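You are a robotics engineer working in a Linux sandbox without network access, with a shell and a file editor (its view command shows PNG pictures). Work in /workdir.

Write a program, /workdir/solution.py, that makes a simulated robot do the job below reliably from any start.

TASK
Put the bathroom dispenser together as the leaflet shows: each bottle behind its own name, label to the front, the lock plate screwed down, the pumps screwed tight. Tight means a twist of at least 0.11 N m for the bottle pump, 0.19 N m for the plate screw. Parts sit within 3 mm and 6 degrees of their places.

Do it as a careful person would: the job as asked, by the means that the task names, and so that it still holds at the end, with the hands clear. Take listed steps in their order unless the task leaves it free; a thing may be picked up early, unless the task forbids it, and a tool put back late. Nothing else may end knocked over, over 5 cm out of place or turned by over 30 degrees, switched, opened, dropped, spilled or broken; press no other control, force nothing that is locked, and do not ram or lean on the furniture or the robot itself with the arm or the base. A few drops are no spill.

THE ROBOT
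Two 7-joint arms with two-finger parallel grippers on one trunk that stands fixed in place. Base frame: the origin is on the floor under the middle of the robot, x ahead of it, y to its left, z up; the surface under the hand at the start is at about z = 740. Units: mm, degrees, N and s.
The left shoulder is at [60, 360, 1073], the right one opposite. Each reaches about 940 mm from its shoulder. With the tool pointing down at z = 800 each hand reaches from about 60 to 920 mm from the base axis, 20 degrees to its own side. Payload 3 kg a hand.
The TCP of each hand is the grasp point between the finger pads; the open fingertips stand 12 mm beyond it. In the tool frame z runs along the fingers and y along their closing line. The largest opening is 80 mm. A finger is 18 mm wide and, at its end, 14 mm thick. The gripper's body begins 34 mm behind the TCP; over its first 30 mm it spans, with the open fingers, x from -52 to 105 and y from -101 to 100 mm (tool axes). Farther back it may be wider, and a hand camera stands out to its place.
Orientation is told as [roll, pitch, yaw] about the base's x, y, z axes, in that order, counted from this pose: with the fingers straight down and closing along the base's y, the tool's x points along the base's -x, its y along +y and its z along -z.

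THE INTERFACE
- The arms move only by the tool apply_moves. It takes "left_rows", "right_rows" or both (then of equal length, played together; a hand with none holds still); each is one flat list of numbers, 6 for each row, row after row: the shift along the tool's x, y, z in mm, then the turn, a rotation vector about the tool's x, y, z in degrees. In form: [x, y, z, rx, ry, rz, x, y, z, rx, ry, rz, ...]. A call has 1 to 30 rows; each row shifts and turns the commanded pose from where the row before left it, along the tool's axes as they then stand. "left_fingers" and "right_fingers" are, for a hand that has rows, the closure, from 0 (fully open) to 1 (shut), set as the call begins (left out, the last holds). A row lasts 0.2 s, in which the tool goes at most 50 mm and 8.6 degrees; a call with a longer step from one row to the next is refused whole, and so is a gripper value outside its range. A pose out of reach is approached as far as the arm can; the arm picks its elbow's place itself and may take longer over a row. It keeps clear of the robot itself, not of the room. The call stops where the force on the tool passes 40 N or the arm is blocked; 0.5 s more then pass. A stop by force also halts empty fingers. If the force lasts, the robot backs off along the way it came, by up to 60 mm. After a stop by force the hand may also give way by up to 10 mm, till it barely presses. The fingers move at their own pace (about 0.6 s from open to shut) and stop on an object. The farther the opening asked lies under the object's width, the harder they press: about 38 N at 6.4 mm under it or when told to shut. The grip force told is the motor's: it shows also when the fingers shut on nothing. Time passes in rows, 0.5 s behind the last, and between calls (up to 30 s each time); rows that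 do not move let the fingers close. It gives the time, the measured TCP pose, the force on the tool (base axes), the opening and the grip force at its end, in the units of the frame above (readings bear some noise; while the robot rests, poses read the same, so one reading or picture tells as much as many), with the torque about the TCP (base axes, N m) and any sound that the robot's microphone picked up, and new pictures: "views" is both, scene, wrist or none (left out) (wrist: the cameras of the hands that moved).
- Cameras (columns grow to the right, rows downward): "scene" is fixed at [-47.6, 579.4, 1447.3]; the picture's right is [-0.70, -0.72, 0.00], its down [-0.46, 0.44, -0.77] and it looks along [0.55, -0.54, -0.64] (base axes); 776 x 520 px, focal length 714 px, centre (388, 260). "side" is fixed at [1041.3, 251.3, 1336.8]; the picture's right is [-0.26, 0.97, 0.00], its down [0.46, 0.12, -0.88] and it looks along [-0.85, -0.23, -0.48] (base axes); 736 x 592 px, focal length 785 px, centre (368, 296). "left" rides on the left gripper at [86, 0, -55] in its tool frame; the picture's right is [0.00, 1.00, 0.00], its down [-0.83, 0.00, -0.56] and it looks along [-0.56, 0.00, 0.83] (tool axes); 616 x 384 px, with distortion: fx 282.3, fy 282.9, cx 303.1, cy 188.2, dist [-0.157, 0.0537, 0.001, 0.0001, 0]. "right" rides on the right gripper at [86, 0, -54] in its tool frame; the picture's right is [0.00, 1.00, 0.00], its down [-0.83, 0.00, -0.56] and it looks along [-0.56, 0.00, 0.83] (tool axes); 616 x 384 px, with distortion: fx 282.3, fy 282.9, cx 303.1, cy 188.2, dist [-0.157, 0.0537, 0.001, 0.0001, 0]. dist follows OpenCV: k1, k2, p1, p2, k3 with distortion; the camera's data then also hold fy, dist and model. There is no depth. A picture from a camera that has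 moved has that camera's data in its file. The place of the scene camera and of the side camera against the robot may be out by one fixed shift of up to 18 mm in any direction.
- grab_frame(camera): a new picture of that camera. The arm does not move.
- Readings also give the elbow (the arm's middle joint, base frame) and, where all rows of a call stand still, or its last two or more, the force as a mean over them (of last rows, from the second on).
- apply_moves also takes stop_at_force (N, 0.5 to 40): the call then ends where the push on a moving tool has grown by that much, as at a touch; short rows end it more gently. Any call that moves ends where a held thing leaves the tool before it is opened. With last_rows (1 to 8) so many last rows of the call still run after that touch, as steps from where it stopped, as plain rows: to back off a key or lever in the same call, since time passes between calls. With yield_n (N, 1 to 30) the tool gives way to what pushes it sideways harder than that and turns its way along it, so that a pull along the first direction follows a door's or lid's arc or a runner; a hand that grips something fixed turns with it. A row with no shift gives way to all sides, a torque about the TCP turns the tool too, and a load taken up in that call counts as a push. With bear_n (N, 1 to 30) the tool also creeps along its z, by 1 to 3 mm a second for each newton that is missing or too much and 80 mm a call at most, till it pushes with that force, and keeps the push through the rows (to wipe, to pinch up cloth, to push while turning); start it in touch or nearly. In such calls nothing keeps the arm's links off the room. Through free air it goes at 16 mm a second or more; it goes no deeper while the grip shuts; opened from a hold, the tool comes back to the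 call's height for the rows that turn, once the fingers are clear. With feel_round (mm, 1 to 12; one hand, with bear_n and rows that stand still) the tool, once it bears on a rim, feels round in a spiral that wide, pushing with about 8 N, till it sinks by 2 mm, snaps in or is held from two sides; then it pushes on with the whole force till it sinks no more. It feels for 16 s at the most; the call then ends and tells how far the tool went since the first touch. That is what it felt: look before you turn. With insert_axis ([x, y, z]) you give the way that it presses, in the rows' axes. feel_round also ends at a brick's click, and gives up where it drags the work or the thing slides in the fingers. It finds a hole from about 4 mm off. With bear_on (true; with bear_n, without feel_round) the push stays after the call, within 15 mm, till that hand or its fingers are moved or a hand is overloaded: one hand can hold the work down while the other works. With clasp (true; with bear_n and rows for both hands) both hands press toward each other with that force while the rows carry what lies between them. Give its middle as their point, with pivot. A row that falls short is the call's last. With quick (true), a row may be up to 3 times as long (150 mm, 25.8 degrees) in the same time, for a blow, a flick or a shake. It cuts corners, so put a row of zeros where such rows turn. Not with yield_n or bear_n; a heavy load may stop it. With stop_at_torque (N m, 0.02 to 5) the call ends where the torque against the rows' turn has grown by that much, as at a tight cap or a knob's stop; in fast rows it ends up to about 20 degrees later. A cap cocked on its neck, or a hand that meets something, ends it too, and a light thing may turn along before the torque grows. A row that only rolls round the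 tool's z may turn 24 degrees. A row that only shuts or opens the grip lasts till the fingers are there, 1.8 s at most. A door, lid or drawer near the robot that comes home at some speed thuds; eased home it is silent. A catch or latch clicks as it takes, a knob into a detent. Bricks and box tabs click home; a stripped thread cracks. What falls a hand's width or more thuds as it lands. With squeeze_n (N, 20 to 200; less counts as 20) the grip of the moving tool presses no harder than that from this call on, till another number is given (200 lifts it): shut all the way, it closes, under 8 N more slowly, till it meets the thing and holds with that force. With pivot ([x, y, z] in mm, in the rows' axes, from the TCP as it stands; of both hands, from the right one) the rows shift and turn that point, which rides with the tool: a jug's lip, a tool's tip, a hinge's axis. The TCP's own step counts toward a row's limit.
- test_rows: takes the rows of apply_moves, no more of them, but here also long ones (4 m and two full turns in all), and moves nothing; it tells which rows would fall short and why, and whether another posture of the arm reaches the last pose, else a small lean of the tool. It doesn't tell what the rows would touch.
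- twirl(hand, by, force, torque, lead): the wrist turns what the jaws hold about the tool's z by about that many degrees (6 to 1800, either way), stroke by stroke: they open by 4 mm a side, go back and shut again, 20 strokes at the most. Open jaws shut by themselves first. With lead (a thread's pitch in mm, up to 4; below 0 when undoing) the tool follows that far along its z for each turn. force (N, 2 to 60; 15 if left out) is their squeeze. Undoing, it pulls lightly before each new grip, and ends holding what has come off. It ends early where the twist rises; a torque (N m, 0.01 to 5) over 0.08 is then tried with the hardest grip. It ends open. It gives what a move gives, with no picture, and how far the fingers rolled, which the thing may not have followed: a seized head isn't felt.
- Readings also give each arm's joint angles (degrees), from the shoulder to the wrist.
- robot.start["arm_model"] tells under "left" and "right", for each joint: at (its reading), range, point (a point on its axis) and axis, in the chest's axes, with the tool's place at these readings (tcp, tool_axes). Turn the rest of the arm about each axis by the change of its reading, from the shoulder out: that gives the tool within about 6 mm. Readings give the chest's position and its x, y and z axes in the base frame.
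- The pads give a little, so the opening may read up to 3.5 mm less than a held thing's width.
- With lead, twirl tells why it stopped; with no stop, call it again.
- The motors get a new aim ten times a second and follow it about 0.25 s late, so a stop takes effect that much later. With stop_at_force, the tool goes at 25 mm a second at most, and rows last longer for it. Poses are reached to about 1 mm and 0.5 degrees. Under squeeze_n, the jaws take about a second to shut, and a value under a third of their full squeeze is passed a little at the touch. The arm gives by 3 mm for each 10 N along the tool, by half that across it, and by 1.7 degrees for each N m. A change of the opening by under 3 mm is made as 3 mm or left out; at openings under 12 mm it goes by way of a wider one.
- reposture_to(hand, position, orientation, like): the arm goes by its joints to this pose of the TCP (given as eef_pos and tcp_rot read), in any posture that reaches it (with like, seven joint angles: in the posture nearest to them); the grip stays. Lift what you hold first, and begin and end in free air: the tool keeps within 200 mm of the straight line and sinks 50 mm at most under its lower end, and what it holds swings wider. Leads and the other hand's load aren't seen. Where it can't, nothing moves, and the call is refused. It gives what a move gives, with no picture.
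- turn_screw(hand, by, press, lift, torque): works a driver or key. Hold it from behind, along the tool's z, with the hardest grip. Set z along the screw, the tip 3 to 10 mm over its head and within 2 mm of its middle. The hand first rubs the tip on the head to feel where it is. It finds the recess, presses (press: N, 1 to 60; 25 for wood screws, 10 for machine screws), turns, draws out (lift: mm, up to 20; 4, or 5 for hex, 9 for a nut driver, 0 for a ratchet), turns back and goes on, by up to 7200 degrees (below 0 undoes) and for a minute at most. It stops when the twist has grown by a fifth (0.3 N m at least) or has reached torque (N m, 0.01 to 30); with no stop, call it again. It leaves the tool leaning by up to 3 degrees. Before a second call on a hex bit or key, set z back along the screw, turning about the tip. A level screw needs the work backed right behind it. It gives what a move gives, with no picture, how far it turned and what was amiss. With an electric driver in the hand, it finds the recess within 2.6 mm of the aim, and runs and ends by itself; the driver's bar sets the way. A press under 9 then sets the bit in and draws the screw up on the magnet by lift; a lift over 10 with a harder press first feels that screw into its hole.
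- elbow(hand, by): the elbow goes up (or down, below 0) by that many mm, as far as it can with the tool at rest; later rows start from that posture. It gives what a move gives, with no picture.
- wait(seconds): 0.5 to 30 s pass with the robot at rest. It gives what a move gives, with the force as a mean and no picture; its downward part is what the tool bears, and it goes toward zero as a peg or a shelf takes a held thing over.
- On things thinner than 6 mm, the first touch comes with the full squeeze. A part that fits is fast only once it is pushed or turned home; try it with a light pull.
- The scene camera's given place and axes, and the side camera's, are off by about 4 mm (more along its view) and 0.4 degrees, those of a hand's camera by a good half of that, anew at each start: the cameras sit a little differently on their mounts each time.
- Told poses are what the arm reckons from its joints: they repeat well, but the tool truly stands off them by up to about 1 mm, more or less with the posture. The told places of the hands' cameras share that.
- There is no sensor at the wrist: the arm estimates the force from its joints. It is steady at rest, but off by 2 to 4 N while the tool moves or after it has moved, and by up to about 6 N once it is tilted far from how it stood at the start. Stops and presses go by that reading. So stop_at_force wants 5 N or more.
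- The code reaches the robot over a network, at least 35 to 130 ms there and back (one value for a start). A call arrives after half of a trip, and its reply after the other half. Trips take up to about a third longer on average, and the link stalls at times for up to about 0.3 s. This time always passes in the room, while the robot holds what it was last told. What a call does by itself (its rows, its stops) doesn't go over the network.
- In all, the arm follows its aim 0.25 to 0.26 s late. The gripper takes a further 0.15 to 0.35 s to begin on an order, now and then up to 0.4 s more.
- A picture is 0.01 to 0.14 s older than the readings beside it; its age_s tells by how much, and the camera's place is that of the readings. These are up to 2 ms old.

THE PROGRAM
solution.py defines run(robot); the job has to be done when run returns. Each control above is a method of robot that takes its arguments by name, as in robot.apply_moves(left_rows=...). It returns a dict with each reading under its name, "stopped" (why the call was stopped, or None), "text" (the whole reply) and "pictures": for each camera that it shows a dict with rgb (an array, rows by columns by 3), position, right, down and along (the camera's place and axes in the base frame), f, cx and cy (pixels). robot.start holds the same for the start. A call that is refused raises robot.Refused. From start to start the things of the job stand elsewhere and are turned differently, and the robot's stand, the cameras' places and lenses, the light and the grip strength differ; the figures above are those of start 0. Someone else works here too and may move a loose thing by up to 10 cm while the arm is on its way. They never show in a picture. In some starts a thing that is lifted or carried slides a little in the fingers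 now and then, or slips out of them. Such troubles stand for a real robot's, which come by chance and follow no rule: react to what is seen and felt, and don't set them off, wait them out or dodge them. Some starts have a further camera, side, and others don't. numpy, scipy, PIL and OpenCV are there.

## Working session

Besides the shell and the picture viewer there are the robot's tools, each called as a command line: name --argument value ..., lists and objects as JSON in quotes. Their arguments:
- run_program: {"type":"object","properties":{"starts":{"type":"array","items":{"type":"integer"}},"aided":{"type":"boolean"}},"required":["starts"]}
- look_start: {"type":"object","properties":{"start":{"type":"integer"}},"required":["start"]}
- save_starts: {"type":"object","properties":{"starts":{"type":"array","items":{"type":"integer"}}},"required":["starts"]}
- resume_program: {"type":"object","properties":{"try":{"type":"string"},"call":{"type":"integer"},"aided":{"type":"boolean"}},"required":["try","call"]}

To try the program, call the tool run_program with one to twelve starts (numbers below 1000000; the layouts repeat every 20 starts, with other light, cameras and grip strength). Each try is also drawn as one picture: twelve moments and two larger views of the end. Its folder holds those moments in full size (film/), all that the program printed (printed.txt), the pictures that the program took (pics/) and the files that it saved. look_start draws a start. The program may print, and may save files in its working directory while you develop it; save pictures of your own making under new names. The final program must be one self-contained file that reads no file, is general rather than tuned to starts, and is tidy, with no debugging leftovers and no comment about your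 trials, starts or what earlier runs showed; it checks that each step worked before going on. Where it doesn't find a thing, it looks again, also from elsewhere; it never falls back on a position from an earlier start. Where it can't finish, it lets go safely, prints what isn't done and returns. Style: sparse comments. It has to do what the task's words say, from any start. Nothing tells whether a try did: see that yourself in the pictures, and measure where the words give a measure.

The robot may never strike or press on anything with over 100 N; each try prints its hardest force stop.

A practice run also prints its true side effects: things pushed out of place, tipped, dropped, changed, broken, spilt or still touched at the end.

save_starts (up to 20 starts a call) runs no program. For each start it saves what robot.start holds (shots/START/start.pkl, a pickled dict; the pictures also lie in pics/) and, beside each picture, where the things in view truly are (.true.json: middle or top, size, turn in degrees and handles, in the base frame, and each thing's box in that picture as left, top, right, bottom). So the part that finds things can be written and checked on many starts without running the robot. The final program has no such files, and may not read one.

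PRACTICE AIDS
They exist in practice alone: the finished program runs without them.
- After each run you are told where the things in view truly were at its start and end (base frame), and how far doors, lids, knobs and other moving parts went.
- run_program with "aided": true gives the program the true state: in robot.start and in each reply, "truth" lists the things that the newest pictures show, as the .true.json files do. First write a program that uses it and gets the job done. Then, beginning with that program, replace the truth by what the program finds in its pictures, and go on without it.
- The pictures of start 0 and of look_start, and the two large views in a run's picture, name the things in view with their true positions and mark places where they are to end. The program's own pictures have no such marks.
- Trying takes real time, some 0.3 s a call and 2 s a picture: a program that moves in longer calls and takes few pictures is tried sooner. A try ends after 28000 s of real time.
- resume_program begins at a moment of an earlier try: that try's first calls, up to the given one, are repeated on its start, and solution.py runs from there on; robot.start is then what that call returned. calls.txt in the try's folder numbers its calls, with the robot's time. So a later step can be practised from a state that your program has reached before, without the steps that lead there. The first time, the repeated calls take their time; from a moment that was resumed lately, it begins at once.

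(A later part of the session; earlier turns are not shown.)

```bash
cd /workdir; cat dev/src/c_shapes.py
```

```text
# ---------------------------------------------------------------- shapes

class Solid:
    """A convex piece of a thing. Its tone tells whether it is lighter (1) or darker (-1) than what is round it."""

    def __init__(self, corners, colour=None, tone=0, outlined=True):
        self.corners, self.colour, self.tone, self.outlined = np.array(corners, float), colour, tone, outlined
        planes = np.unique(ConvexHull(self.corners).equations.round(4), axis=0)
        self.normals, self.offsets = planes[:, :3], planes[:, 3]

    def distance(self, points):
        return (points @ self.normals.T + self.offsets).max(-1)

    def crossed(self, origin, points, far=1.0, grow=0.0):
        """Whether the rays from the origin to the points (times `far`) pass through it."""
        height = self.normals @ origin + self.offsets - grow
        slope = (points - origin) @ self.normals.T
        t = -height / np.where(np.abs(slope) < 1e-9, 1e-9, slope)
        enter, leave = np.where(slope < -1e-9, t, -np.inf).max(1), np.where(slope > -1e-9, t, np.inf).min(1)
        return np.maximum(enter, 0) < np.minimum(leave, far)

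    def surface(self, spacing):
        low, high = self.corners.min(0), self.corners.max(0)
        points = lattice(*[np.linspace(a, b, int((b - a) / spacing) + 2) for a, b in zip(low, high)])
        points = points[np.abs(self.distance(points)) < 0.6 * spacing]
        heights = points @ self.normals.T + self.offsets
        points = points - heights.max(1)[:, None] * self.normals[heights.argmax(1)]
        return np.vstack([self.corners, points[self.distance(points) < 0.5]])


def block(xs, ys, zs, *look, **options):
    return Solid(lattice(xs, ys, zs), *look, **options)


def rod(profile, *look, at=(0, 0), **options):
    """A solid of revolution along z from (z, radius) pairs."""
    return Solid(np.vstack([ring((*at, z), r) for z, r in profile]), *look, **options)


# How a thing can rest: its tilt, the height of its origin, the yaws that look different.
Stance = namedtuple("Stance", "tilt height yaws")
# The tool's pose in the thing's frame, the opening on the way there, the width then held. A rough grasp only serves to
# shift a thing. Where the shutting fingers drag the thing into line, `start` is the tool's pose before that.
Grasp = namedtuple("Grasp", "pose opening width cost rough start", defaults=[0.0, False, None])
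# Grasps across a fallen thing, at a station on its axis and drawn back from it. A lean above zero is toward its top.
Side = namedtuple("Side", "station opening width leans back", defaults=[(0,), 0.0])
# How far a thing may be off its expected pose: three shifts, three turns.
FLAT = vec(20, 20, 0, 0, 0, 20)
ROUND = vec(20, 20, 0, 0, 0, 0)
ASKEW = vec(20, 20, 8, 8, 8, 20)
FIRM = vec(0.7, 0.2, 0.3, 0.1, 0.3, 0.3)
SLID = vec(3, 0.2, 3, 0.2, 4, 0.3)
IN_OTHER_HAND = vec(4, 3, 4, 0.5, 4, 0.5)


class Model:
    """Solids, rims (closed lines with the tone inside them) and spots (colour, weight, points).

    `doubles` are poses, in its own frame, in which it looks much the same.
    """

    def __init__(self, solids, rims=(), spots=(), stances=(), grasps=(), sides=(), squeeze=40, spacing=6.0,
                 standing=FLAT, in_hand=(SLID,), rolls=(0,), doubles=()):
        self.solids, self.rims, self.spots, self.stances = solids, rims, spots, stances
        self.grasps, self.sides, self.squeeze, self.spacing = grasps, sides, squeeze, spacing
        self.standing, self.in_hand, self.rolls, self.doubles = standing, in_hand, rolls, doubles
        self.corners = np.vstack([solid.corners for solid in solids])
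        self.middle = (self.corners.min(0) + self.corners.max(0)) / 2

    @cached_property
    def tumbles(self):
        """The stances in which it can come down on other things, or beside the board."""
        tilt, _, yaws = self.stances[-1]
        along = np.eye(3)[np.ptp(self.corners @ tilt.T, axis=0).argmax()]
        stances = []
        for pitch, roll in itertools.product((0, 9, -9, 19, -19, 30, -30, 42, -42, 56, -56, 75, -75), self.rolls):
            R = spin(np.cross(along, Z) * pitch) @ spin(along * roll) @ tilt
            lowest = -(self.corners @ R[2]).min() - BOARD_THICKNESS
            heights = np.arange(lowest, 165 - self.middle @ R[2], 10 + 4 * bool(pitch))
            stances += [Stance(R, height, range(yaws.start, yaws.stop, max(yaws.step, 5))) for height in heights]
        return stances

    @cached_property
    def cloud(self):
        return np.vstack([solid.surface(self.spacing) for solid in self.solids])


class Thing:
    """A model at a pose. The pose is kept in the frame of the hand or thing that carries it, if any."""

    def __init__(self, model, pose, name="", found=True, carrier=None):
        self.model, self.local, self.name, self.found, self.carrier = model, pose, name, found, carrier
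        self.match, self.doubted, self.phantoms = 0.0, None, []

    @property
    def pose(self):
        return compose(self.carrier.pose, self.local) if self.carrier else self.local

    @pose.setter
    def pose(self, pose):
        self.local = compose(inverse(self.carrier.pose), pose) if self.carrier else pose

    def pass_to(self, carrier):
        pose, self.carrier = self.pose, carrier
        self.pose = pose

    @property
    def held(self):
        return isinstance(self.carrier, Arm)

    @property
    def crosswise(self):
        return self.held and self.carrier.grasp.rough

    def rides_on(self, other):
        return isinstance(self.carrier, Thing) and (self.carrier is other or self.carrier.rides_on(other))

    @property
    def p(self):
        return self.pose[0]

    @property
    def R(self):
        return self.pose[1]

    @property
    def yaw(self):
        return heading(self.R[:, 0])

    @property
    def lies(self):
        return abs(self.R[2, 2]) < 0.7

    @property
    def fallen(self):
        """Whether it has to be stood up before it can be used."""
        return self.crosswise if self.held else self.R[2, 2] < 0.9

    @property
    def tipped(self):
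        """Whether it rests on its side, and is to be gripped across."""
        return bool(self.fallen and self.model.sides)

    @property
    def middle(self):
        return carry(self.pose, self.model.middle)

    @property
    def corners(self):
        return carry(self.pose, self.model.corners)

    @property
    def marks(self):
        """A few points all over it."""
        cloud = self.model.cloud
        return carry(self.pose, cloud[np.linspace(0, len(cloud) - 1, 40).astype(int)])

    @property
    def suspect(self):
        """Whether it is at a place where a closer look has missed it before."""
        return any(norm(self.middle - phantom) < 8 for phantom in self.phantoms)

    @property
    def doubles(self):
        poses = [] if self.carrier else [compose(self.pose, double) for double in self.model.doubles]
        return [pose for pose in poses if self.lies or pose[1][2, 2] > 0]

    def at(self, *local):
        return carry(self.pose, vec(*local))

    def seat(self, *local, yaw=0.0):
        """A place on it, which moves with it."""
        return Thing(None, upright(local, yaw), carrier=self)

    def contains(self, points, depth):
        local = carry(inverse(self.pose), points)
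        return any(solid.distance(local).min() < -depth for solid in self.model.solids)

    def hides(self, origin, points, grow=0.0):
        back = inverse(self.pose)
        origin, points = carry(back, origin), carry(back, points)
        return np.any([solid.crossed(origin, points, grow=grow) for solid in self.model.solids], axis=0)


def rectangle(half_x, half_y, z):
    return vec((1, 1, 0), (-1, 1, 0), (-1, -1, 0), (1, -1, 0)) * (half_x, half_y, 0) + Z * z


def border(half_x, half_y, z, n=(5, 12)):
    return np.vstack([lattice(np.linspace(-half_x, half_x, n[0]), (-half_y, half_y), z),
                      lattice((-half_x, half_x), np.linspace(-half_y, half_y, n[1]), z)])


def from_above(points, yaws, opening, width):
    """Grasps in the order of their points and yaws, the earlier ones preferred."""
    return [Grasp((vec(*p), pointing(yaw)), opening, width, i + 0.3 * (j // 2))
            for i, p in enumerate(points) for j, yaw in enumerate(yaws)]


FINGERTIP = 12.0
FINGER_ENDS = lattice((-9.5, 9.5), (-25, 25), FINGERTIP)
PALM = Solid(np.vstack([lattice((-19, 19), (-102, 102), (-110, -39)), lattice((-18, 18), (-97, 97), -34),
                        ring((0, 0, -97), 32, 8)]))
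HAND_BODY = [block((-53, -19), (-16, 16), (-81, -45)), block((75, 108), (-13, 13), (-83, -47)),
             Solid(np.vstack([lattice(20, (-8, 8), (-102, -86)), lattice(80, (-8, 8), (-78, -62))])),
             rod([(-300, 62), (-150, 62), (-108, 46)]), block((-25, 25), (-88, 0), (-155, -108))]


@lru_cache(None)
def gripper(opening, whole=True):
    solids, inner = [], opening / 2
    for side in (1, -1):
        solids.append(block((-9.5, 9.5), (side * inner, side * (inner + 14.5)), (-8, FINGERTIP)))
        solids.append(Solid(np.vstack([lattice((-10, 10), (side * inner, side * (inner + 15)), -4),
                                       lattice((-11, 11), (side * (inner + 6), side * (inner + 29)), -34)])))
    return Model(solids + [PALM] + HAND_BODY * whole, spacing=10.0)


STEEL, SHINY = 2, 3
LEVEL = np.eye(3)
TABLE_HEIGHT, BOARD_THICKNESS = 740.0, 10.0
BOARD_HALF = vec(140, 340)
STANDS = ((-70, -205), (-30, -295), (60, -225))
STAND_HEIGHT = 110.0
SCREW_HOLES = ((-100, 85), (-100, 145))
BLOCK_HEIGHT = 16.0
REST_HEIGHT = 12.0
POCKETS = (70.0, 0.0, -70.0)
POCKET_FLOOR, POCKET_RIM = 12.0, 38.0
POSTS = (122.0, -122.0)
POST_HEIGHT = 122.0
PLATE_THICKNESS = 5.0
BOTTLE_HEIGHT = 134.0
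LENGTHWISE = [upright((0, y, 0)) for y in range(-98, 99, 14) if y]

FIXTURES = Model(
    [rod([(0, 12), (STAND_HEIGHT, 12)], "grey", at=at) for at in STANDS]
    + [block((-112, -88), (73, 157), (0, BLOCK_HEIGHT), "wood")]
    + [block((-45, 5), (y - 5, y + 5), (0, REST_HEIGHT), "wood", outlined=False) for y in (-90, 90)], spacing=4.0)

BOARD = Model(
    FIXTURES.solids + [block((-140, 140), (-340, 340), (-BOARD_THICKNESS, 0), "board")],
    spots=[("wood", 1.0, border(132, 332, 0)), ("wood", -1.0, border(152, 352, 0))],
    stances=[Stance(LEVEL, 0, range(-32, 33, 4))])

LEAFLET = Model(
    [Solid(np.vstack([lattice((152, 360), (-222, 222), -10), lattice((280, 290), (-222, 222), 260)]))],
    spots=[("plain", weight, vec(*[(161 + 0.47 * z, side * y, z) for side in (1, -1) for y in ys for z in (0, 15, 30)]))
           for weight, ys in ((1.0, range(165, 210, 10)), (-1.0, range(215, 260, 10)))], spacing=14.0)

HOLDER = Model(
    [block((-42, 42), (-136.3, 136.3), (4, 10.5), "dark", -1)]
    + [block((-30, 30), (y - 30, y + 30), (10.5, POCKET_RIM), "dark", -1, outlined=False) for y in POCKETS]
    + [rod([(10.5, 8), (POST_HEIGHT, 8)], "grey", at=(0, y), outlined=False) for y in POSTS],
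    rims=[(ring((0, y, POST_HEIGHT), 8.2), 1) for y in POSTS],
    spots=[("dark", 1.0, border(36, 130, 11)), ("dark", -1.0, border(50, 144, 4))],
    stances=[Stance(LEVEL, 0, range(-90, 90, 3))], doubles=LENGTHWISE)
POST_TOP = Model([rod([(-2, 8), (0, 8)], outlined=False)], rims=[(ring((0, 0, 0), 8.2), 1), (ring((0, 0, 0), 2.7, 12), -1)])
NAME_TAG = lattice(-30, np.arange(-22, 23, 2), (16, 19, 22, 25))

PLATE = Model(
    [block((-22, 22), (-134, 134), (0, PLATE_THICKNESS), "light", outlined=False)],
    rims=[(rectangle(22, 134, PLATE_THICKNESS), SHINY)]
    + [(ring((0, y, PLATE_THICKNESS), 13), -1) for y in POCKETS]
    + [(ring((0, y, PLATE_THICKNESS), 2.75, 12), -1) for y in POSTS],
    spots=[("light", 0.9, border(18, 130, 6)), ("grey", 0.1, border(18, 130, 6)), ("light", -0.6, border(28, 140, 6)),
           ("light", -0.4, np.vstack([ring((0, y, 6), 7, 4) for y in POCKETS]))],
    stances=[Stance(LEVEL, height, range(-90, 90, 3)) for height in (REST_HEIGHT, 0)],
    grasps=from_above([(0, 0, 10), (0, 0, 12.7)], (90, -90), 60, 44)
    + [Grasp((vec(0, y, z), spin(X * lean) @ pointing(yaw)), 60, 44, abs(y) / 50 + abs(lean) / 20, True)
       for y in (0, 35, -35, 70, -70, 105, -105) for z, lean in ((8, 0), (12.7, 0), (8, 35), (8, -35)) for yaw in (90, -90)]
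    + [Grasp((vec(-19 * np.sin(np.radians(roll)), y, 2.5), spin(Y * -roll) @ pointing(yaw)), 24, 5, 2 + abs(y) / 50, True)
       for y in (35, -35, 105, -105) for roll in (90, -90) for yaw in (90, -90)],
    in_hand=(FIRM, SLID), rolls=(0, 25, -25, 55, -55, 90), doubles=LENGTHWISE)
HOLE = Model([rod([(-1, 5), (0, 5)], outlined=False)], rims=[(ring((0, 0, 0), 2.9, 16), -1)])


SIDES = (0, 90, 180, 270)


def bottle_model(colour):
    walls = [lattice((-a, a), (-b, b), (2.5, 107)) for a, b in ((24.8, 23), (23, 24.8))]
    body = np.vstack(walls + [rectangle(23, 23, z) for z in (0, 109)])
    return Model(
        [Solid(body, colour), rod([(109, 12.3), (BOTTLE_HEIGHT, 12.3)], colour)],
        rims=[(ring((0, 0, BOTTLE_HEIGHT), 8.9), -1)],
        spots=[(colour, 0.6, border(20, 20, 102, (3, 3))), (colour, 0.4, border(20, 20, 24, (3, 3))),
               (colour, -0.4, border(32, 32, 102, (4, 4))), (colour, -0.4, border(32, 32, 24, (4, 4)))],
        stances=[Stance(LEVEL, 0, range(0, 90, 6)), Stance(spin(Y * 90), 25, range(0, 360, 6))],
        grasps=from_above([(0, 0, 104)], (90, -90, 0, 180), 66, 50)
        + [Grasp((Z * z, pointing(yaw, lean)), 66, 50, 1 + abs(lean) / 15)
           for yaw in SIDES for z, lean in ((104, 15), (104, -15), (101, 30), (101, -30))]
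        + [Grasp((Z * 124, pointing(yaw, lean)), 44, 24.6, 1 + abs(lean) / 15, True)
           for yaw in range(0, 360, 45) for lean in (0, 20, -20)],
        rolls=(0, 30, -30), doubles=[(Z * 109, spin(X * 180))],
        sides=[Side(95, 66, 50, (45, 35, 55), 10), Side(60, 66, 50, (0, 25, -25), 14), Side(25, 66, 50, (0, -25), 14)])


BOTTLES = {name: bottle_model(colour)
           for name, colour in (("shampoo", "orange"), ("shower gel", "green"), ("lotion", "light"))}
MOUTH = Model([rod([(-2, 12.3), (0, 12.3)], outlined=False)], rims=[(ring((0, 0, 0), 8.9), -1)])
LABEL = lattice(-25, np.arange(-17, 18), np.arange(43, 86)).reshape(35, 43, 3)

# A pump's origin is where its collar is gripped, and its nozzle points along -x.
PUMP_STANDING, PUMP_LOOSE, PUMP_TIGHT = 3.0, 9.5, 3.0
PUMP_TUBE = 108.0
PUMP_PITCH, PUMP_TURNS = 3.0, 2
NOZZLE = Model([block((-29.5, -10), (-3.5, 3.5), (21, 28))])
PUMP = Model(
    [rod([(17, 10.5), (27.7, 10.5), (29, 9)], "dark", -1), rod([(3, 5), (17, 5)], "grey", outlined=False),
     rod([(-16, 16.5), (2, 16.5), (3, 15.3)], "dark", -1), rod([(-36, 7.25), (-16, 7.25)], "light", 1),
     rod([(-PUMP_TUBE, 2.75), (-36, 2.75)], "light", 1), block((-29.5, 0), (-3.5, 3.5), (21, 28), "dark", -1)],
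    spots=[("dark", 0.4, lattice((-12, 0, 12), 0, (-12, -2))), ("grey", 0.3, lattice((-6, 6), 0, (20, 26))),
           ("dark", 0.2, lattice((-19, -22, -25, -28), 0, 24.5)), ("grey", 0.6, lattice(0, 0, np.arange(-104, -20, 8))),
           ("grey", -0.4, lattice((-9, 9), 0, np.arange(-104, -40, 16))), ("dark", -0.5, lattice((-24, 24), 0, (-12, -2)))],
    stances=[Stance(spin(Y * 90) @ spin(Z * roll), 16.5, range(0, 360, 3)) for roll in (115, -115)],
    grasps=from_above([(0, 0, 0)], (0, 180, 20, 200, -20, 160), 50, 33)
    + [Grasp((0 * Z, spin(Y * lean) @ pointing(yaw)), 50, 33, lean / 8) for lean in (15, 25) for yaw in (0, 180)],
    sides=[Side(-5, 50, 33, (45, 35, 55, 0), 3)],
    squeeze=30, spacing=4.0, standing=ROUND, in_hand=(FIRM, SLID), rolls=(0, 115, 230))

# A screw's origin is the top of its head.
SCREW_LENGTH, SCREW_HEAD, SCREW_LOOSE = 16.0, 4.0, 9.0
SCREW_PITCH = 0.8
SCREW = Model(
    [rod([(-SCREW_HEAD, 4.5), (-0.6, 4.5), (0, 4)], "steel"),
     rod([(-SCREW_LENGTH, 1.6), (1 - SCREW_LENGTH, 2.3), (-SCREW_HEAD, 2.3)], "steel", STEEL)],
    rims=[(ring((0, 0, 0), 4.3), STEEL)],
    spots=[("steel", 0.5, lattice(0, (-3, 0, 3), -2)), ("steel", 0.5, lattice(0, 0, (-6, -10, -14))),
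           ("wood", 1.0, lattice(0, (-7, 7), (-10, -14))),
           ("wood", 1.0, vec((0, 0, 6), (0, 9, -2), (0, -9, -2), (0, 0, -22)))],
    stances=[Stance(tilt, level + height, yaws) for level in (0, BLOCK_HEIGHT)
             for tilt, height, yaws in ((LEVEL, SCREW_LENGTH, (0, 90)), (spin(Y * 78), 5.2, range(0, 360, 12)))],
    grasps=from_above([(0, 0, 8.7)], [yaw + half for yaw in range(0, 180, 30) for half in (0, 180)], 20, 9),
    sides=[Side(3.5, 20, 9, back=7)], squeeze=30, spacing=2.0, standing=ROUND,
    in_hand=(vec(2, 0.2, 0.3, 0, 0, 0), SLID))

# The driver's origin is the end of its handle, which is a little flatter along x.
DRIVER_TIP = vec(0, 0, 204)
DRIVER = Model(
    [Solid(rod(profile).corners * (0.94, 1, 1), *look) for profile, *look in (
        ([(0, 9), (4, 14.3), (11, 16.5), (17.5, 16.7)], "yellow"), ([(17.5, 16.7), (48, 16.5), (78, 13)], "dark", -1),
        ([(78, 13), (96, 13.5), (102, 10.5), (105.5, 7.5)], "yellow"))]
    + [rod([(105.5, 2.7), (197.5, 2.7), (DRIVER_TIP[2], 0.3)], "grey")],
    spots=[("yellow", 0.4, lattice(0, (-8, 0, 8), (6, 13))), ("yellow", 0.4, lattice(0, (-6, 0, 6), (86, 98))),
           ("dark", 0.4, lattice(0, (-8, 8), (32, 50, 68))), ("grey", 0.3, lattice(0, 0, np.arange(115, 200, 12))),
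           ("dark", -0.3, lattice(0, (-24, 24), (32, 50, 68)))],
    stances=[Stance(spin(Y * 92.8), 16.8, range(0, 360, 3))],
    grasps=[Grasp((Z * 26, spin(Z * roll)), 56, 30) for roll in (90, 270)],
    sides=[Side(92, 50, 27, (0, 20, -20), 1)], squeeze=60, spacing=4.0)
BIT = Model([rod([(-40, 2.7), (-10.5, 2.7)], tone=-1), rod([(-10.5, 2.7), (-6.5, 2.7), (-0.5, 0.3)], tone=-1)])
```

```bash
cd /workdir; cat dev/src/e_hands.py
```

```text
# ---------------------------------------------------------------- hands in the scene

PARKED, APART = 540.0, 270.0
ACROSS = PARKED - APART
SHUT = 0.8


@lru_cache(None)
def leaning(lean, half):
    return spin(Y * (90 + lean)) @ spin(Z * half)


class Scene:
    """The things on the board, as last seen."""

    def __init__(self):
        self.floor = TABLE_HEIGHT + BOARD_THICKNESS
        self.board = Thing(BOARD, upright((470, 0, self.floor)), "board", False)
        self.things = []
        self.fixtures = self.add(FIXTURES, "stands", self.board)
        self.leaflet = self.add(LEAFLET, "leaflet", self.board)

    def add(self, model, name, carrier=None):
        self.things.append(Thing(model, upright((0, 0, 0)), name, False, carrier))
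        return self.things[-1]

    def resting(self, *but):
        return [thing for thing in self.things if thing.found and not thing.held and thing not in but]

    @property
    def ceiling(self):
        tops = [thing.corners[:, 2].max() for thing in self.resting(self.leaflet)]
        return max([self.floor + POCKET_FLOOR + BOTTLE_HEIGHT, *tops]) + 22

    def on_board(self, points, margin=0.0):
        return np.all(np.abs(carry(inverse(self.board.pose), points)[:, :2]) < BOARD_HALF + margin, axis=1)

    def over_ground(self, points):
        """How far the lowest point is above the board, or above the table beside it."""
        return (points[:, 2] - self.floor + BOARD_THICKNESS * ~self.on_board(points, 8)).min()

    def obstacles(self, *but):
        return Obstacles(self.resting(*but))

    def way_down(self, model, tool, obstacles):
        """The least gap round a hand on its way down to a pose."""
        gap = Obstacles.FAR * (self.over_ground(carry(tool, model.corners)) > 0)
        for height in (4, 15, 35, 70):
            if gap > 2:
                gap = min(gap, obstacles.clearance(model, drawn(tool, height)))
        return gap

    def across(self, thing, side):
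        """The grasps at one station of a fallen thing."""
        roll = heading(thing.R.T @ -Z)
        if thing.model in BOTTLES.values():
            roll -= wrap(roll, 90)
        rolled = spin(Z * roll)
        for lean, half in itertools.product(side.leans, (0, 180)):
            R = rolled @ leaning(lean, half)
            p = Z * side.station - R[:, 2] * side.back
            p += thing.R[2] * max(0, 0.6 - self.over_ground(carry(compose(thing.pose, (p, R)), FINGER_ENDS)))
            yield Grasp((p, R), side.opening, side.width, abs(lean) / 40, True)

    def grasps(self, thing):
        if thing.tipped:
            return [grasp for side in thing.model.sides for grasp in self.across(thing, side)]
        return thing.model.grasps

    def snatches(self, thing):
        """Grasps that start beside or askew of a hemmed-in thing, which the fingers then drag into line."""
        obstacles, cloud, grasps = self.obstacles(thing), carry(thing.pose, thing.model.cloud), []
        aside, ends = unit(np.cross(Z, thing.R[:, 2])), thing.model.corners[:, 2]
        for station, skew, offset in itertools.product(np.arange(ends.min(), ends.max() + 2, 6), range(-40, 41, 10), range(-30, 31, 10)):
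            pivot, ghosts = thing.at(0, 0, station), []
            for share in (0.5, 1):
                S = spin(Z * skew * share)
                ghosts.append(Thing(thing.model, (pivot + share * offset * aside + S @ (thing.p - pivot), S @ thing.R)))
            if all(obstacles.clearance(thing.model, raised(ghost.pose, 5)) > 0 for ghost in ghosts) or not (skew or offset):
                for grasp in self.across(ghosts[1], Side(station, 0, 0, (0, 20, -20, 40, -40), 4)):
                    tool = compose(ghosts[1].pose, grasp.pose)
                    local = carry(inverse(tool), cloud)
                    opening = 10 * int(np.abs(local[np.abs(local[:, 0]) < 14, 1]).max(initial=0) / 5 + 2)
                    cost = grasp.cost + abs(skew) / 40 + abs(offset) / 40 + (station > ends.max() - 20) + (station < ends.min() + 5)
                    if opening <= 80:
                        grasps.append(grasp._replace(opening=opening, cost=cost, start=compose(inverse(thing.pose), tool)))
        return grasps

    def centred(self, thing, grasp, obstacles):
        """A snatch, begun a little to one side where the hand has more room."""
        (p, R), model, itself = grip_on(thing, grasp), gripper(grasp.opening), Obstacles([thing])
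        nudges = sorted(itertools.product((-4, -2, 0, 2, 4), repeat=3), key=norm)
        tool = max(((p + (x, y, 0), spin(Z * 1.2 * yaw) @ R) for x, y, yaw in nudges),
                   key=lambda tool: min(10, self.way_down(model, tool, obstacles), 3 * itself.clearance(model, tool)))
        return grasp._replace(start=compose(inverse(thing.pose), tool))

    def refit(self, thing, views, reaches=NEAR):
        """Fits a thing in the ways that it can have moved where it is, with no more play than it needs."""
        if thing.model is SCREW and not thing.carrier:
            return fit_area(thing, views, self.resting(thing))
        plays, frame = [FLAT if thing.fallen else thing.model.standing], LEVEL
        if thing.held:
            plays = thing.model.in_hand if views[0].lens is thing.carrier.lens else [IN_OTHER_HAND]
            frame = thing.carrier.pose[1] @ spin(Y * heading(thing.local[1][::-2, 2]))
        start, best = thing.pose, (-np.inf, None)
        for play in plays:
            if best[0] < SURE_MATCH:
                thing.pose = start
                match = fit(thing, views, self.resting(), play, frame, reaches)
                best = (match, thing.pose) if match > best[0] + 0.1 else best
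        thing.pose = best[1]
        for thing.pose in thing.doubles if 0.35 < best[0] < 0.92 else ():
            match = fit(thing, views, self.resting(), FLAT, LEVEL, reaches)
            best = (match, thing.pose) if match > best[0] + 0.06 else best
        thing.match, thing.pose = best
        return thing.match

    def shows(self, thing, views):
        """Whether the views show a thing about where it should be. If so, its pose is refined."""
        before = thing.pose
        for reaches in (NEAR, WIDE):
            if self.refit(thing, views, reaches) > GOOD_MATCH:
                return True
            thing.pose = before
        return False


class Obstacles:
    FAR = 30.0

    def __init__(self, things):
        self.cloud = np.vstack([np.zeros((0, 3))] + [carry(thing.pose, thing.model.cloud) for thing in things])

    def clearance(self, model, pose):
        """The gap round a model at a pose."""
        local, gap = carry(inverse(pose), self.cloud), self.FAR
        local = local[np.all((local > model.corners.min(0) - gap) & (local < model.corners.max(0) + gap), axis=1)]
        for solid in model.solids:
            near = np.all((local > solid.corners.min(0) - gap) & (local < solid.corners.max(0) + gap), axis=1)
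            gap = solid.distance(local[near]).min(initial=gap)
            if gap < 0:
                break
        return gap


def grip_on(thing, grasp):
    """The tool's pose as the fingers begin to shut."""
    return compose(thing.pose, grasp.start or grasp.pose)


class Hand(Arm):
    """An arm with its camera and its load, which keeps clear of the scene."""

    def __init__(self, link, name, scene):
        super().__init__(link, name)
        self.scene, self.other = scene, None
        self.lens = Lens(link.now["pictures"][name], self.pose)
        self.load, self.grasp, self.misses = None, None, []

    @property
    def body(self):
        return Thing(gripper(round(self.width)), self.pose)

    def parts(self, tool):
        """The hand and its load with the tool at a pose."""
        load = [Thing(self.load.model, compose(tool, self.load.local))] if self.load else []
        return [Thing(gripper(round(self.width)), tool), *load]

    def above(self, pose, extra=0.0):
        """The pose, raised till hand and load are over everything on the board."""
        lowest = min(part.corners[:, 2].min() for part in self.parts(pose))
        return raised(pose, max(0, self.scene.ceiling + extra - lowest))

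    def reach(self, pose, opening=None):
        """Up, across and down to a pose. The way across rises where it nears the leaflet."""
        if -self.side * pose[0][1] > ACROSS:
            self.other.park(pose[0][1])
        leaflet = Obstacles([self.scene.leaflet] * self.scene.leaflet.found)
        for extra in range(0, 161, 20):
            start, goal = self.above(self.aim, extra), self.above(pose, extra)
            way = self.path(start, goal, self.read("joint angles")[6], 40, 20)[0]
            parts = [part for tool in way for part in self.parts(tool)]
            if all(part.corners[:, 2].min() > self.scene.ceiling - 8 and leaflet.clearance(part.model, part.pose) > 8
                   for part in parts):
                break
        goals = [start] * (norm(start[0] - self.aim[0]) > 2) + [goal] + [pose] * (norm(goal[0] - pose[0]) > 0.1)
        if opening is not None and abs(opening - self.width) > 3:
            self.go(*goals[:1])
            self.go(*goals[1:] or goals, opening=opening)
        else:
            self.go(*goals)
        self.feel_load()

    def is_clear(self, goals, obstacles):
        """Whether hand and load pass through these poses with room to spare."""
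        wrist = self.wrist_angle(*goals[0], self.read("joint angles")[6])
        for start, goal in zip(goals, goals[1:]):
            way, wrist = self.path(start, goal, wrist, 20, 12)
            for part in (part for tool in way for part in self.parts(tool)):
                if part.corners[:, 2].min() < self.scene.floor + 15 or obstacles.clearance(part.model, part.pose) < 11:
                    return False
        return self.room(goals).min() > 3

    def bring(self, pose):
        """Like `reach`, but round things rather than over them, so that the load can't fall far."""
        if -self.side * pose[0][1] > ACROSS:
            self.other.park(pose[0][1])
        obstacles, all_known = self.scene.obstacles(), all(thing.found for thing in self.scene.things)
        for level in (55, 85, 115) if all_known else ():
            start, goal = (self.above(end, self.scene.floor + level - self.scene.ceiling) for end in (self.aim, pose))
            turns = np.vstack([goal[0], *(ring(goal[0], radius) for radius in (60, 100, 170))])
            for turn in sorted(turns[self.scene.on_board(turns, -30)], key=lambda p: norm(p - start[0]) + norm(p - goal[0])):
                if self.is_clear([start, (turn, goal[1]), goal], obstacles):
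                    self.go(start, (turn, goal[1]), goal, pose, step=30.0)
                    return self.feel_load()
        self.reach(pose)

    def park(self, y=0.0):
        """Makes room for the other hand, where it is and at this y. A load stays over the board."""
        if self.load:
            spot = np.maximum(self.scene.board.at(-30, self.side * 250, 0), (420, -np.inf, 0))
            pose = self.above((spot, self.aim[1]))
        else:
            out = max(ACROSS, self.side * y, self.side * self.other.aim[0][1]) + APART
            pose = vec(400, self.side * out, 1090), pointing(0)
        if norm(pose[0] - self.aim[0]) > 15:
            self.reach(pose, None if self.load else 80)

    def ease(self, poses, grasps, obstacles):
        """What it costs to come down to each pose, open for its grasp; infinite where that can't be done."""
        costs, fair = np.full(len(poses), np.inf), {}
        for i, ((p, R), grasp) in enumerate(zip(poses, grasps)):
            across, from_other = -self.side * p[1], norm((p - WRIST_BACK * R[:, 2] - self.other.shoulder)[:2])
            if across < ACROSS + 110 * (not self.other.load) and from_other > 225 and R[2, 2] < 0.3:
                gap = self.scene.way_down(gripper(grasp.opening), (p, R), obstacles)
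                if gap > 2:
                    missed = sum(norm(p - miss[0]) < 20 and norm(R - miss[1]) < 0.6 for miss in self.misses)
                    fair[i] = ramp(across, 0, ACROSS) + 1.5 * (across > ACROSS) + 4 * ramp(-gap, -10, -2) + 2 * missed
        if fair:
            ends, top = [poses[i] for i in fair], self.scene.ceiling + 110
            rooms = self.room(ends + [(at_height(p, max(p[2] + 30, top)), R) for p, R in ends]).reshape(2, -1).min(0)
            costs[list(fair)] = np.where(rooms > 3, list(fair.values()) + 1.5 * ramp(-rooms, -18, -3), np.inf)
        return costs

    # looking

    def in_the_way(self, tool):
        moving = {self.other.body: self.other.pose}
        if self.other.load:
            moving[self.other.load] = self.other.load.pose
        if self.load:
            moving[self.load] = compose(tool, self.load.local)
        return moving

    def view(self):
        self.play([STILL], views="wrist")
        return View(self.link.now["pictures"][self.name], self.lens, self.pose, self.width, self.in_the_way(self.pose))

    def view_from(self, pose):
        """A view from a pose, or from as near to it as the arm reaches."""
        inward = unit(at_height(self.shoulder, pose[0][2]) - pose[0])
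        poses = [(pose[0] + inward * distance, pose[1]) for distance in range(0, 241, 20)]
        self.reach(poses[np.argmax(self.room(poses) > 8)])
        return self.view()

    def viewpoint(self, at, distance, yaw, pitch=0.0, aside=0.0):
        R = pointing(yaw, pitch)
        ray = R @ spin(Y * -25) @ spin(X * aside) @ Z
        p = at - ray * distance - R @ self.lens.mount[0]
        return p + ray * (self.above((p, R))[0][2] - p[2]) / ray[2], R

    def look_at(self, points, subject=None, unlike=(), facing=None, distances=(200, 290), pitches=(0, 18, -14)):
        """A view of the points, from the nearest place that shows most of them from a new side."""
        centre, others = points.mean(0), self.scene.resting()
        leans = [(0, 0), (0, 30), (0, -30)] if self.load else [(pitch, 0) for pitch in pitches]
        poses = [self.viewpoint(centre, distance, yaw, *lean)
                 for distance in distances for yaw in range(0, 360, 30) for lean in leans]
        leaflet = Obstacles([self.scene.leaflet] * self.scene.leaflet.found)
        here, wrist = self.aim[0], self.read("joint angles")[6]
        options = []
        for pose, room in zip(poses, self.room(poses)):
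            if room > 8 and self.side * pose[0][1] > -ACROSS:
                sight = Sight(self.lens, pose, self.width, self.in_the_way(pose))
                side = unit(sight.eye[0] - centre)
                cost = norm(pose[0] - here) / 3000 + abs(self.wrist_angle(*pose) - wrist) / 2000
                cost += norm(sight.eye[0] - centre) / 1000 + ramp(-room, -28, -8) / 4
                cost += max([ramp(side @ unit(view.eye[0] - centre), 0.7, 1) / 2 for view in unlike], default=0)
                behind = points + (points - sight.eye[0]) * (points[:, 2:] - self.scene.floor) / (sight.eye[0] - points)[:, 2:]
                cost += 0.3 * np.mean(~self.scene.on_board(behind))
                cost += 0 if facing is None else ramp(-side @ facing, -0.55, -0.2)
                options.append((cost, sight))
        best, chosen = np.inf, None
        for cost, sight in sorted(options, key=lambda option: option[0]):
            if cost < best and all(leaflet.clearance(part.model, part.pose) > 20 for part in self.parts(sight.hand.pose)):
                cost += 1 - sight.sees(points, others, subject).mean()
                if cost < best:
                    best, chosen = cost, sight.hand.pose
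        if chosen is None:
            raise Trouble(f"the {self.name} hand can't look there")
        self.reach(chosen)
        return self.view()

    def check(self, thing, view=None):
        """Refines a thing's pose from where the hand is. A doubt that another look has cleared is not raised twice."""
        view, axis = view or self.view(), thing.R[:, 2]
        in_view = view.sees(thing.marks, self.scene.resting(), thing).mean() > 0.3
        if in_view and not self.scene.shows(thing, [view]):
            if thing.doubted is None or norm(thing.doubted - thing.local[0]) > 3:
                thing.doubted = thing.local[0]
                thing.phantoms += [thing.middle] * (thing.carrier is None)
                raise Trouble(f"the {thing.name} is not where it was")
        if axis @ thing.R[:, 2] < 0:
            raise Trouble(f"the {thing.name} lies the other way round")

    # handling

    @property
    def load_slid(self):
        return abs(self.width - self.grasp.width) > 3 or self.width < SHUT

    def feel_load(self):
        if self.load and self.load_slid:
            raise Trouble(f"the {self.load.name} slipped in the fingers")

    def span(self, local):
        """How wide the load is between the pads, at this pose in the tool's frame."""
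        x, y, z = carry(local, self.load.model.cloud).T
        between = y[(np.abs(x) < 9.5) & (z > -8) & (z < FINGERTIP)]
        return np.ptp(between) if len(between) else 0.0

    def find_load(self):
        """Finds the load again where it has slid in the fingers. If they now hold another part of it, the grasp is rough."""
        thing, views, slid = self.load, [self.view()], self.load_slid
        if not slid and self.scene.shows(thing, views):
            return
        (p, R), down, step = thing.local, self.pose[1].T @ -Z, min(6, np.ptp(thing.model.corners[:, 2]) / 8)
        slides = [n * step for n in range(-1, 11) if abs(self.span((p + n * step * down, R)) - self.width - 1) < 4]
        likeliest = np.median(slides) if slid and slides else 0
        best = GOOD_MATCH, (p + likeliest * down, R)
        for x, slide, tilt in itertools.product((0, -1, 1), slides[:5] or [0], (0, -8, 8, -16, 16, -26, 26)):
            thing.local = spin(Y * tilt) @ (p + slide * down) + step * x * X, spin(Y * tilt) @ R
            match = fit(thing, views, self.scene.resting(), SLID, self.pose[1])
            match -= 0.03 * norm([x, (slide - likeliest) / step, tilt / 10])
            best = (match, thing.local) if match > best[0] else best
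        thing.local, thing.doubted = best[1], None
        rough = self.grasp.rough or slid and thing.model is not DRIVER
        self.grasp = self.grasp._replace(pose=inverse(thing.local), width=self.width, rough=rough)

    def retreat(self):
        """Leaves whatever it was at, into free air, in the usual posture."""
        self.play([STILL] * 3)
        if not self.load:
            self.grip(min(80, self.width + 18))
            meeting = self.other.load and norm(self.other.pose[0] - self.pose[0]) < 220
            self.play(self.rows([backed(self.aim, 100 if meeting else 20)], 8.0))
        elif self.width < SHUT:
            self.load.found = False
            self.leave(None)
        self.play(self.rows([self.above(self.aim, 30)], 15.0))
        if abs(self.read("joint angles")[2] - self.seed(*self.aim)[2]) > 60:
            self.unwind(*self.above(self.aim, 100))
        if not self.load:
            self.grip(80)

    def close_on(self, thing, grasp):
        off = self.pose[1].T @ (grip_on(thing, grasp)[0] - self.pose[0])
        width = self.grip(0, thing.model.squeeze)
        if not (3 < width < grasp.opening - 5 if grasp.start else grasp.width - 4.5 < width < grasp.width + 2):
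            self.grip(grasp.opening)
            raise Trouble(f"the {thing.name} was not gripped well")
        p, R = inverse(grasp.pose)
        thing.carrier, thing.local = self, (p + off * (1, 0, 1), R)
        self.load, self.grasp = thing, grasp._replace(width=width)

    def pick(self, thing, grasp):
        def over():
            return drawn(grip_on(thing, grasp), drop)

        drop = thing.corners[:, 2].max() + 24 - grip_on(thing, grasp)[0][2]
        self.misses.append(grip_on(thing, grasp))
        self.reach(self.above(over()), grasp.opening)
        self.check(thing)
        self.go(over())
        self.check(thing)
        self.settle(over())
        if self.sink(grip_on(thing, grasp)) and self.pose[0][2] > grip_on(thing, grasp)[0][2] + 1.5:
            raise Trouble(f"the fingers met something on their way to the {thing.name}")
        self.close_on(thing, grasp)
        self.misses.pop()
        self.shift(Z * 20, step=8.0)
        self.feel_load()

    def holding_at(self, pose):
        """The tool's pose that puts the load at this pose."""
        return compose(pose, inverse(self.load.local))

    def easiest(self, seats):
        """The seat that the load is most easily put on."""
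        poses = [self.holding_at(seat.pose) for seat in seats]
        costs = self.ease(poses, [self.grasp] * len(poses), self.scene.obstacles())
        if not np.isfinite(costs.min()):
            raise Trouble(f"the {self.name} hand can't put the {self.load.name} in its place")
        return seats[np.argmin(costs + [norm(rotvec_of(R.T @ self.aim[1])) / 1000 for _, R in poses])]

    def hover(self, seat, height):
        """Brings the load over a seat, looking at the load and at what it is to go on."""
        self.other.park()
        if self.load.model in BOTTLES.values():
            self.bring(raised(self.holding_at(seat.pose), height + 10))
        else:
            self.reach(self.above(self.holding_at(seat.pose)))
        for _ in range(2):
            view = self.view()
            self.check(self.load, view)
            if seat.carrier in self.scene.things:
                self.check(seat.carrier, view)
            self.settle(raised(self.holding_at(seat.pose), height), self.load.local[0])

    def lower(self, pose, force=8.0):
        """Lowers the load till it rests. Returns how far it stays above the pose."""
        tool = self.holding_at(pose)
        if self.aim[0][2] < tool[0][2] + 16 or not self.sink(raised(tool, 4), force):
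            self.sink(raised(tool, -9), force, 1.5)
        self.feel_load()
        return self.load.p[2] - pose[0][2]

    def lower_in(self, pose, slack=2.0, depth=5.0):
        """Lowers the load into its place, feeling round for the opening where it stands on a rim."""
        gap, before = self.lower(pose), np.inf
        while slack < gap < before - 2:
            self.play([STILL] * 2, bear_n=6, feel_round=3, insert_axis=(self.aim[1].T @ -Z).tolist())
            before, gap = gap, self.lower((at_height(self.load.p, pose[0][2]), self.load.R))
        if not -depth < gap <= slack:
            raise Trouble(f"the {self.load.name} does not come to rest in its place")

    def leave(self, onto):
        self.load.pass_to(onto)
        self.load = None

    def withdraw(self, opening):
        self.grip(opening)
        self.go(backed(self.aim, 20), step=8.0)
        self.go(self.above(self.aim))

    def put_in(self, seat, height, slack=2.0):
        self.hover(seat, height)
        self.lower_in(seat.pose, slack)
        self.leave(seat.carrier)
        self.withdraw(self.grasp.opening)
```

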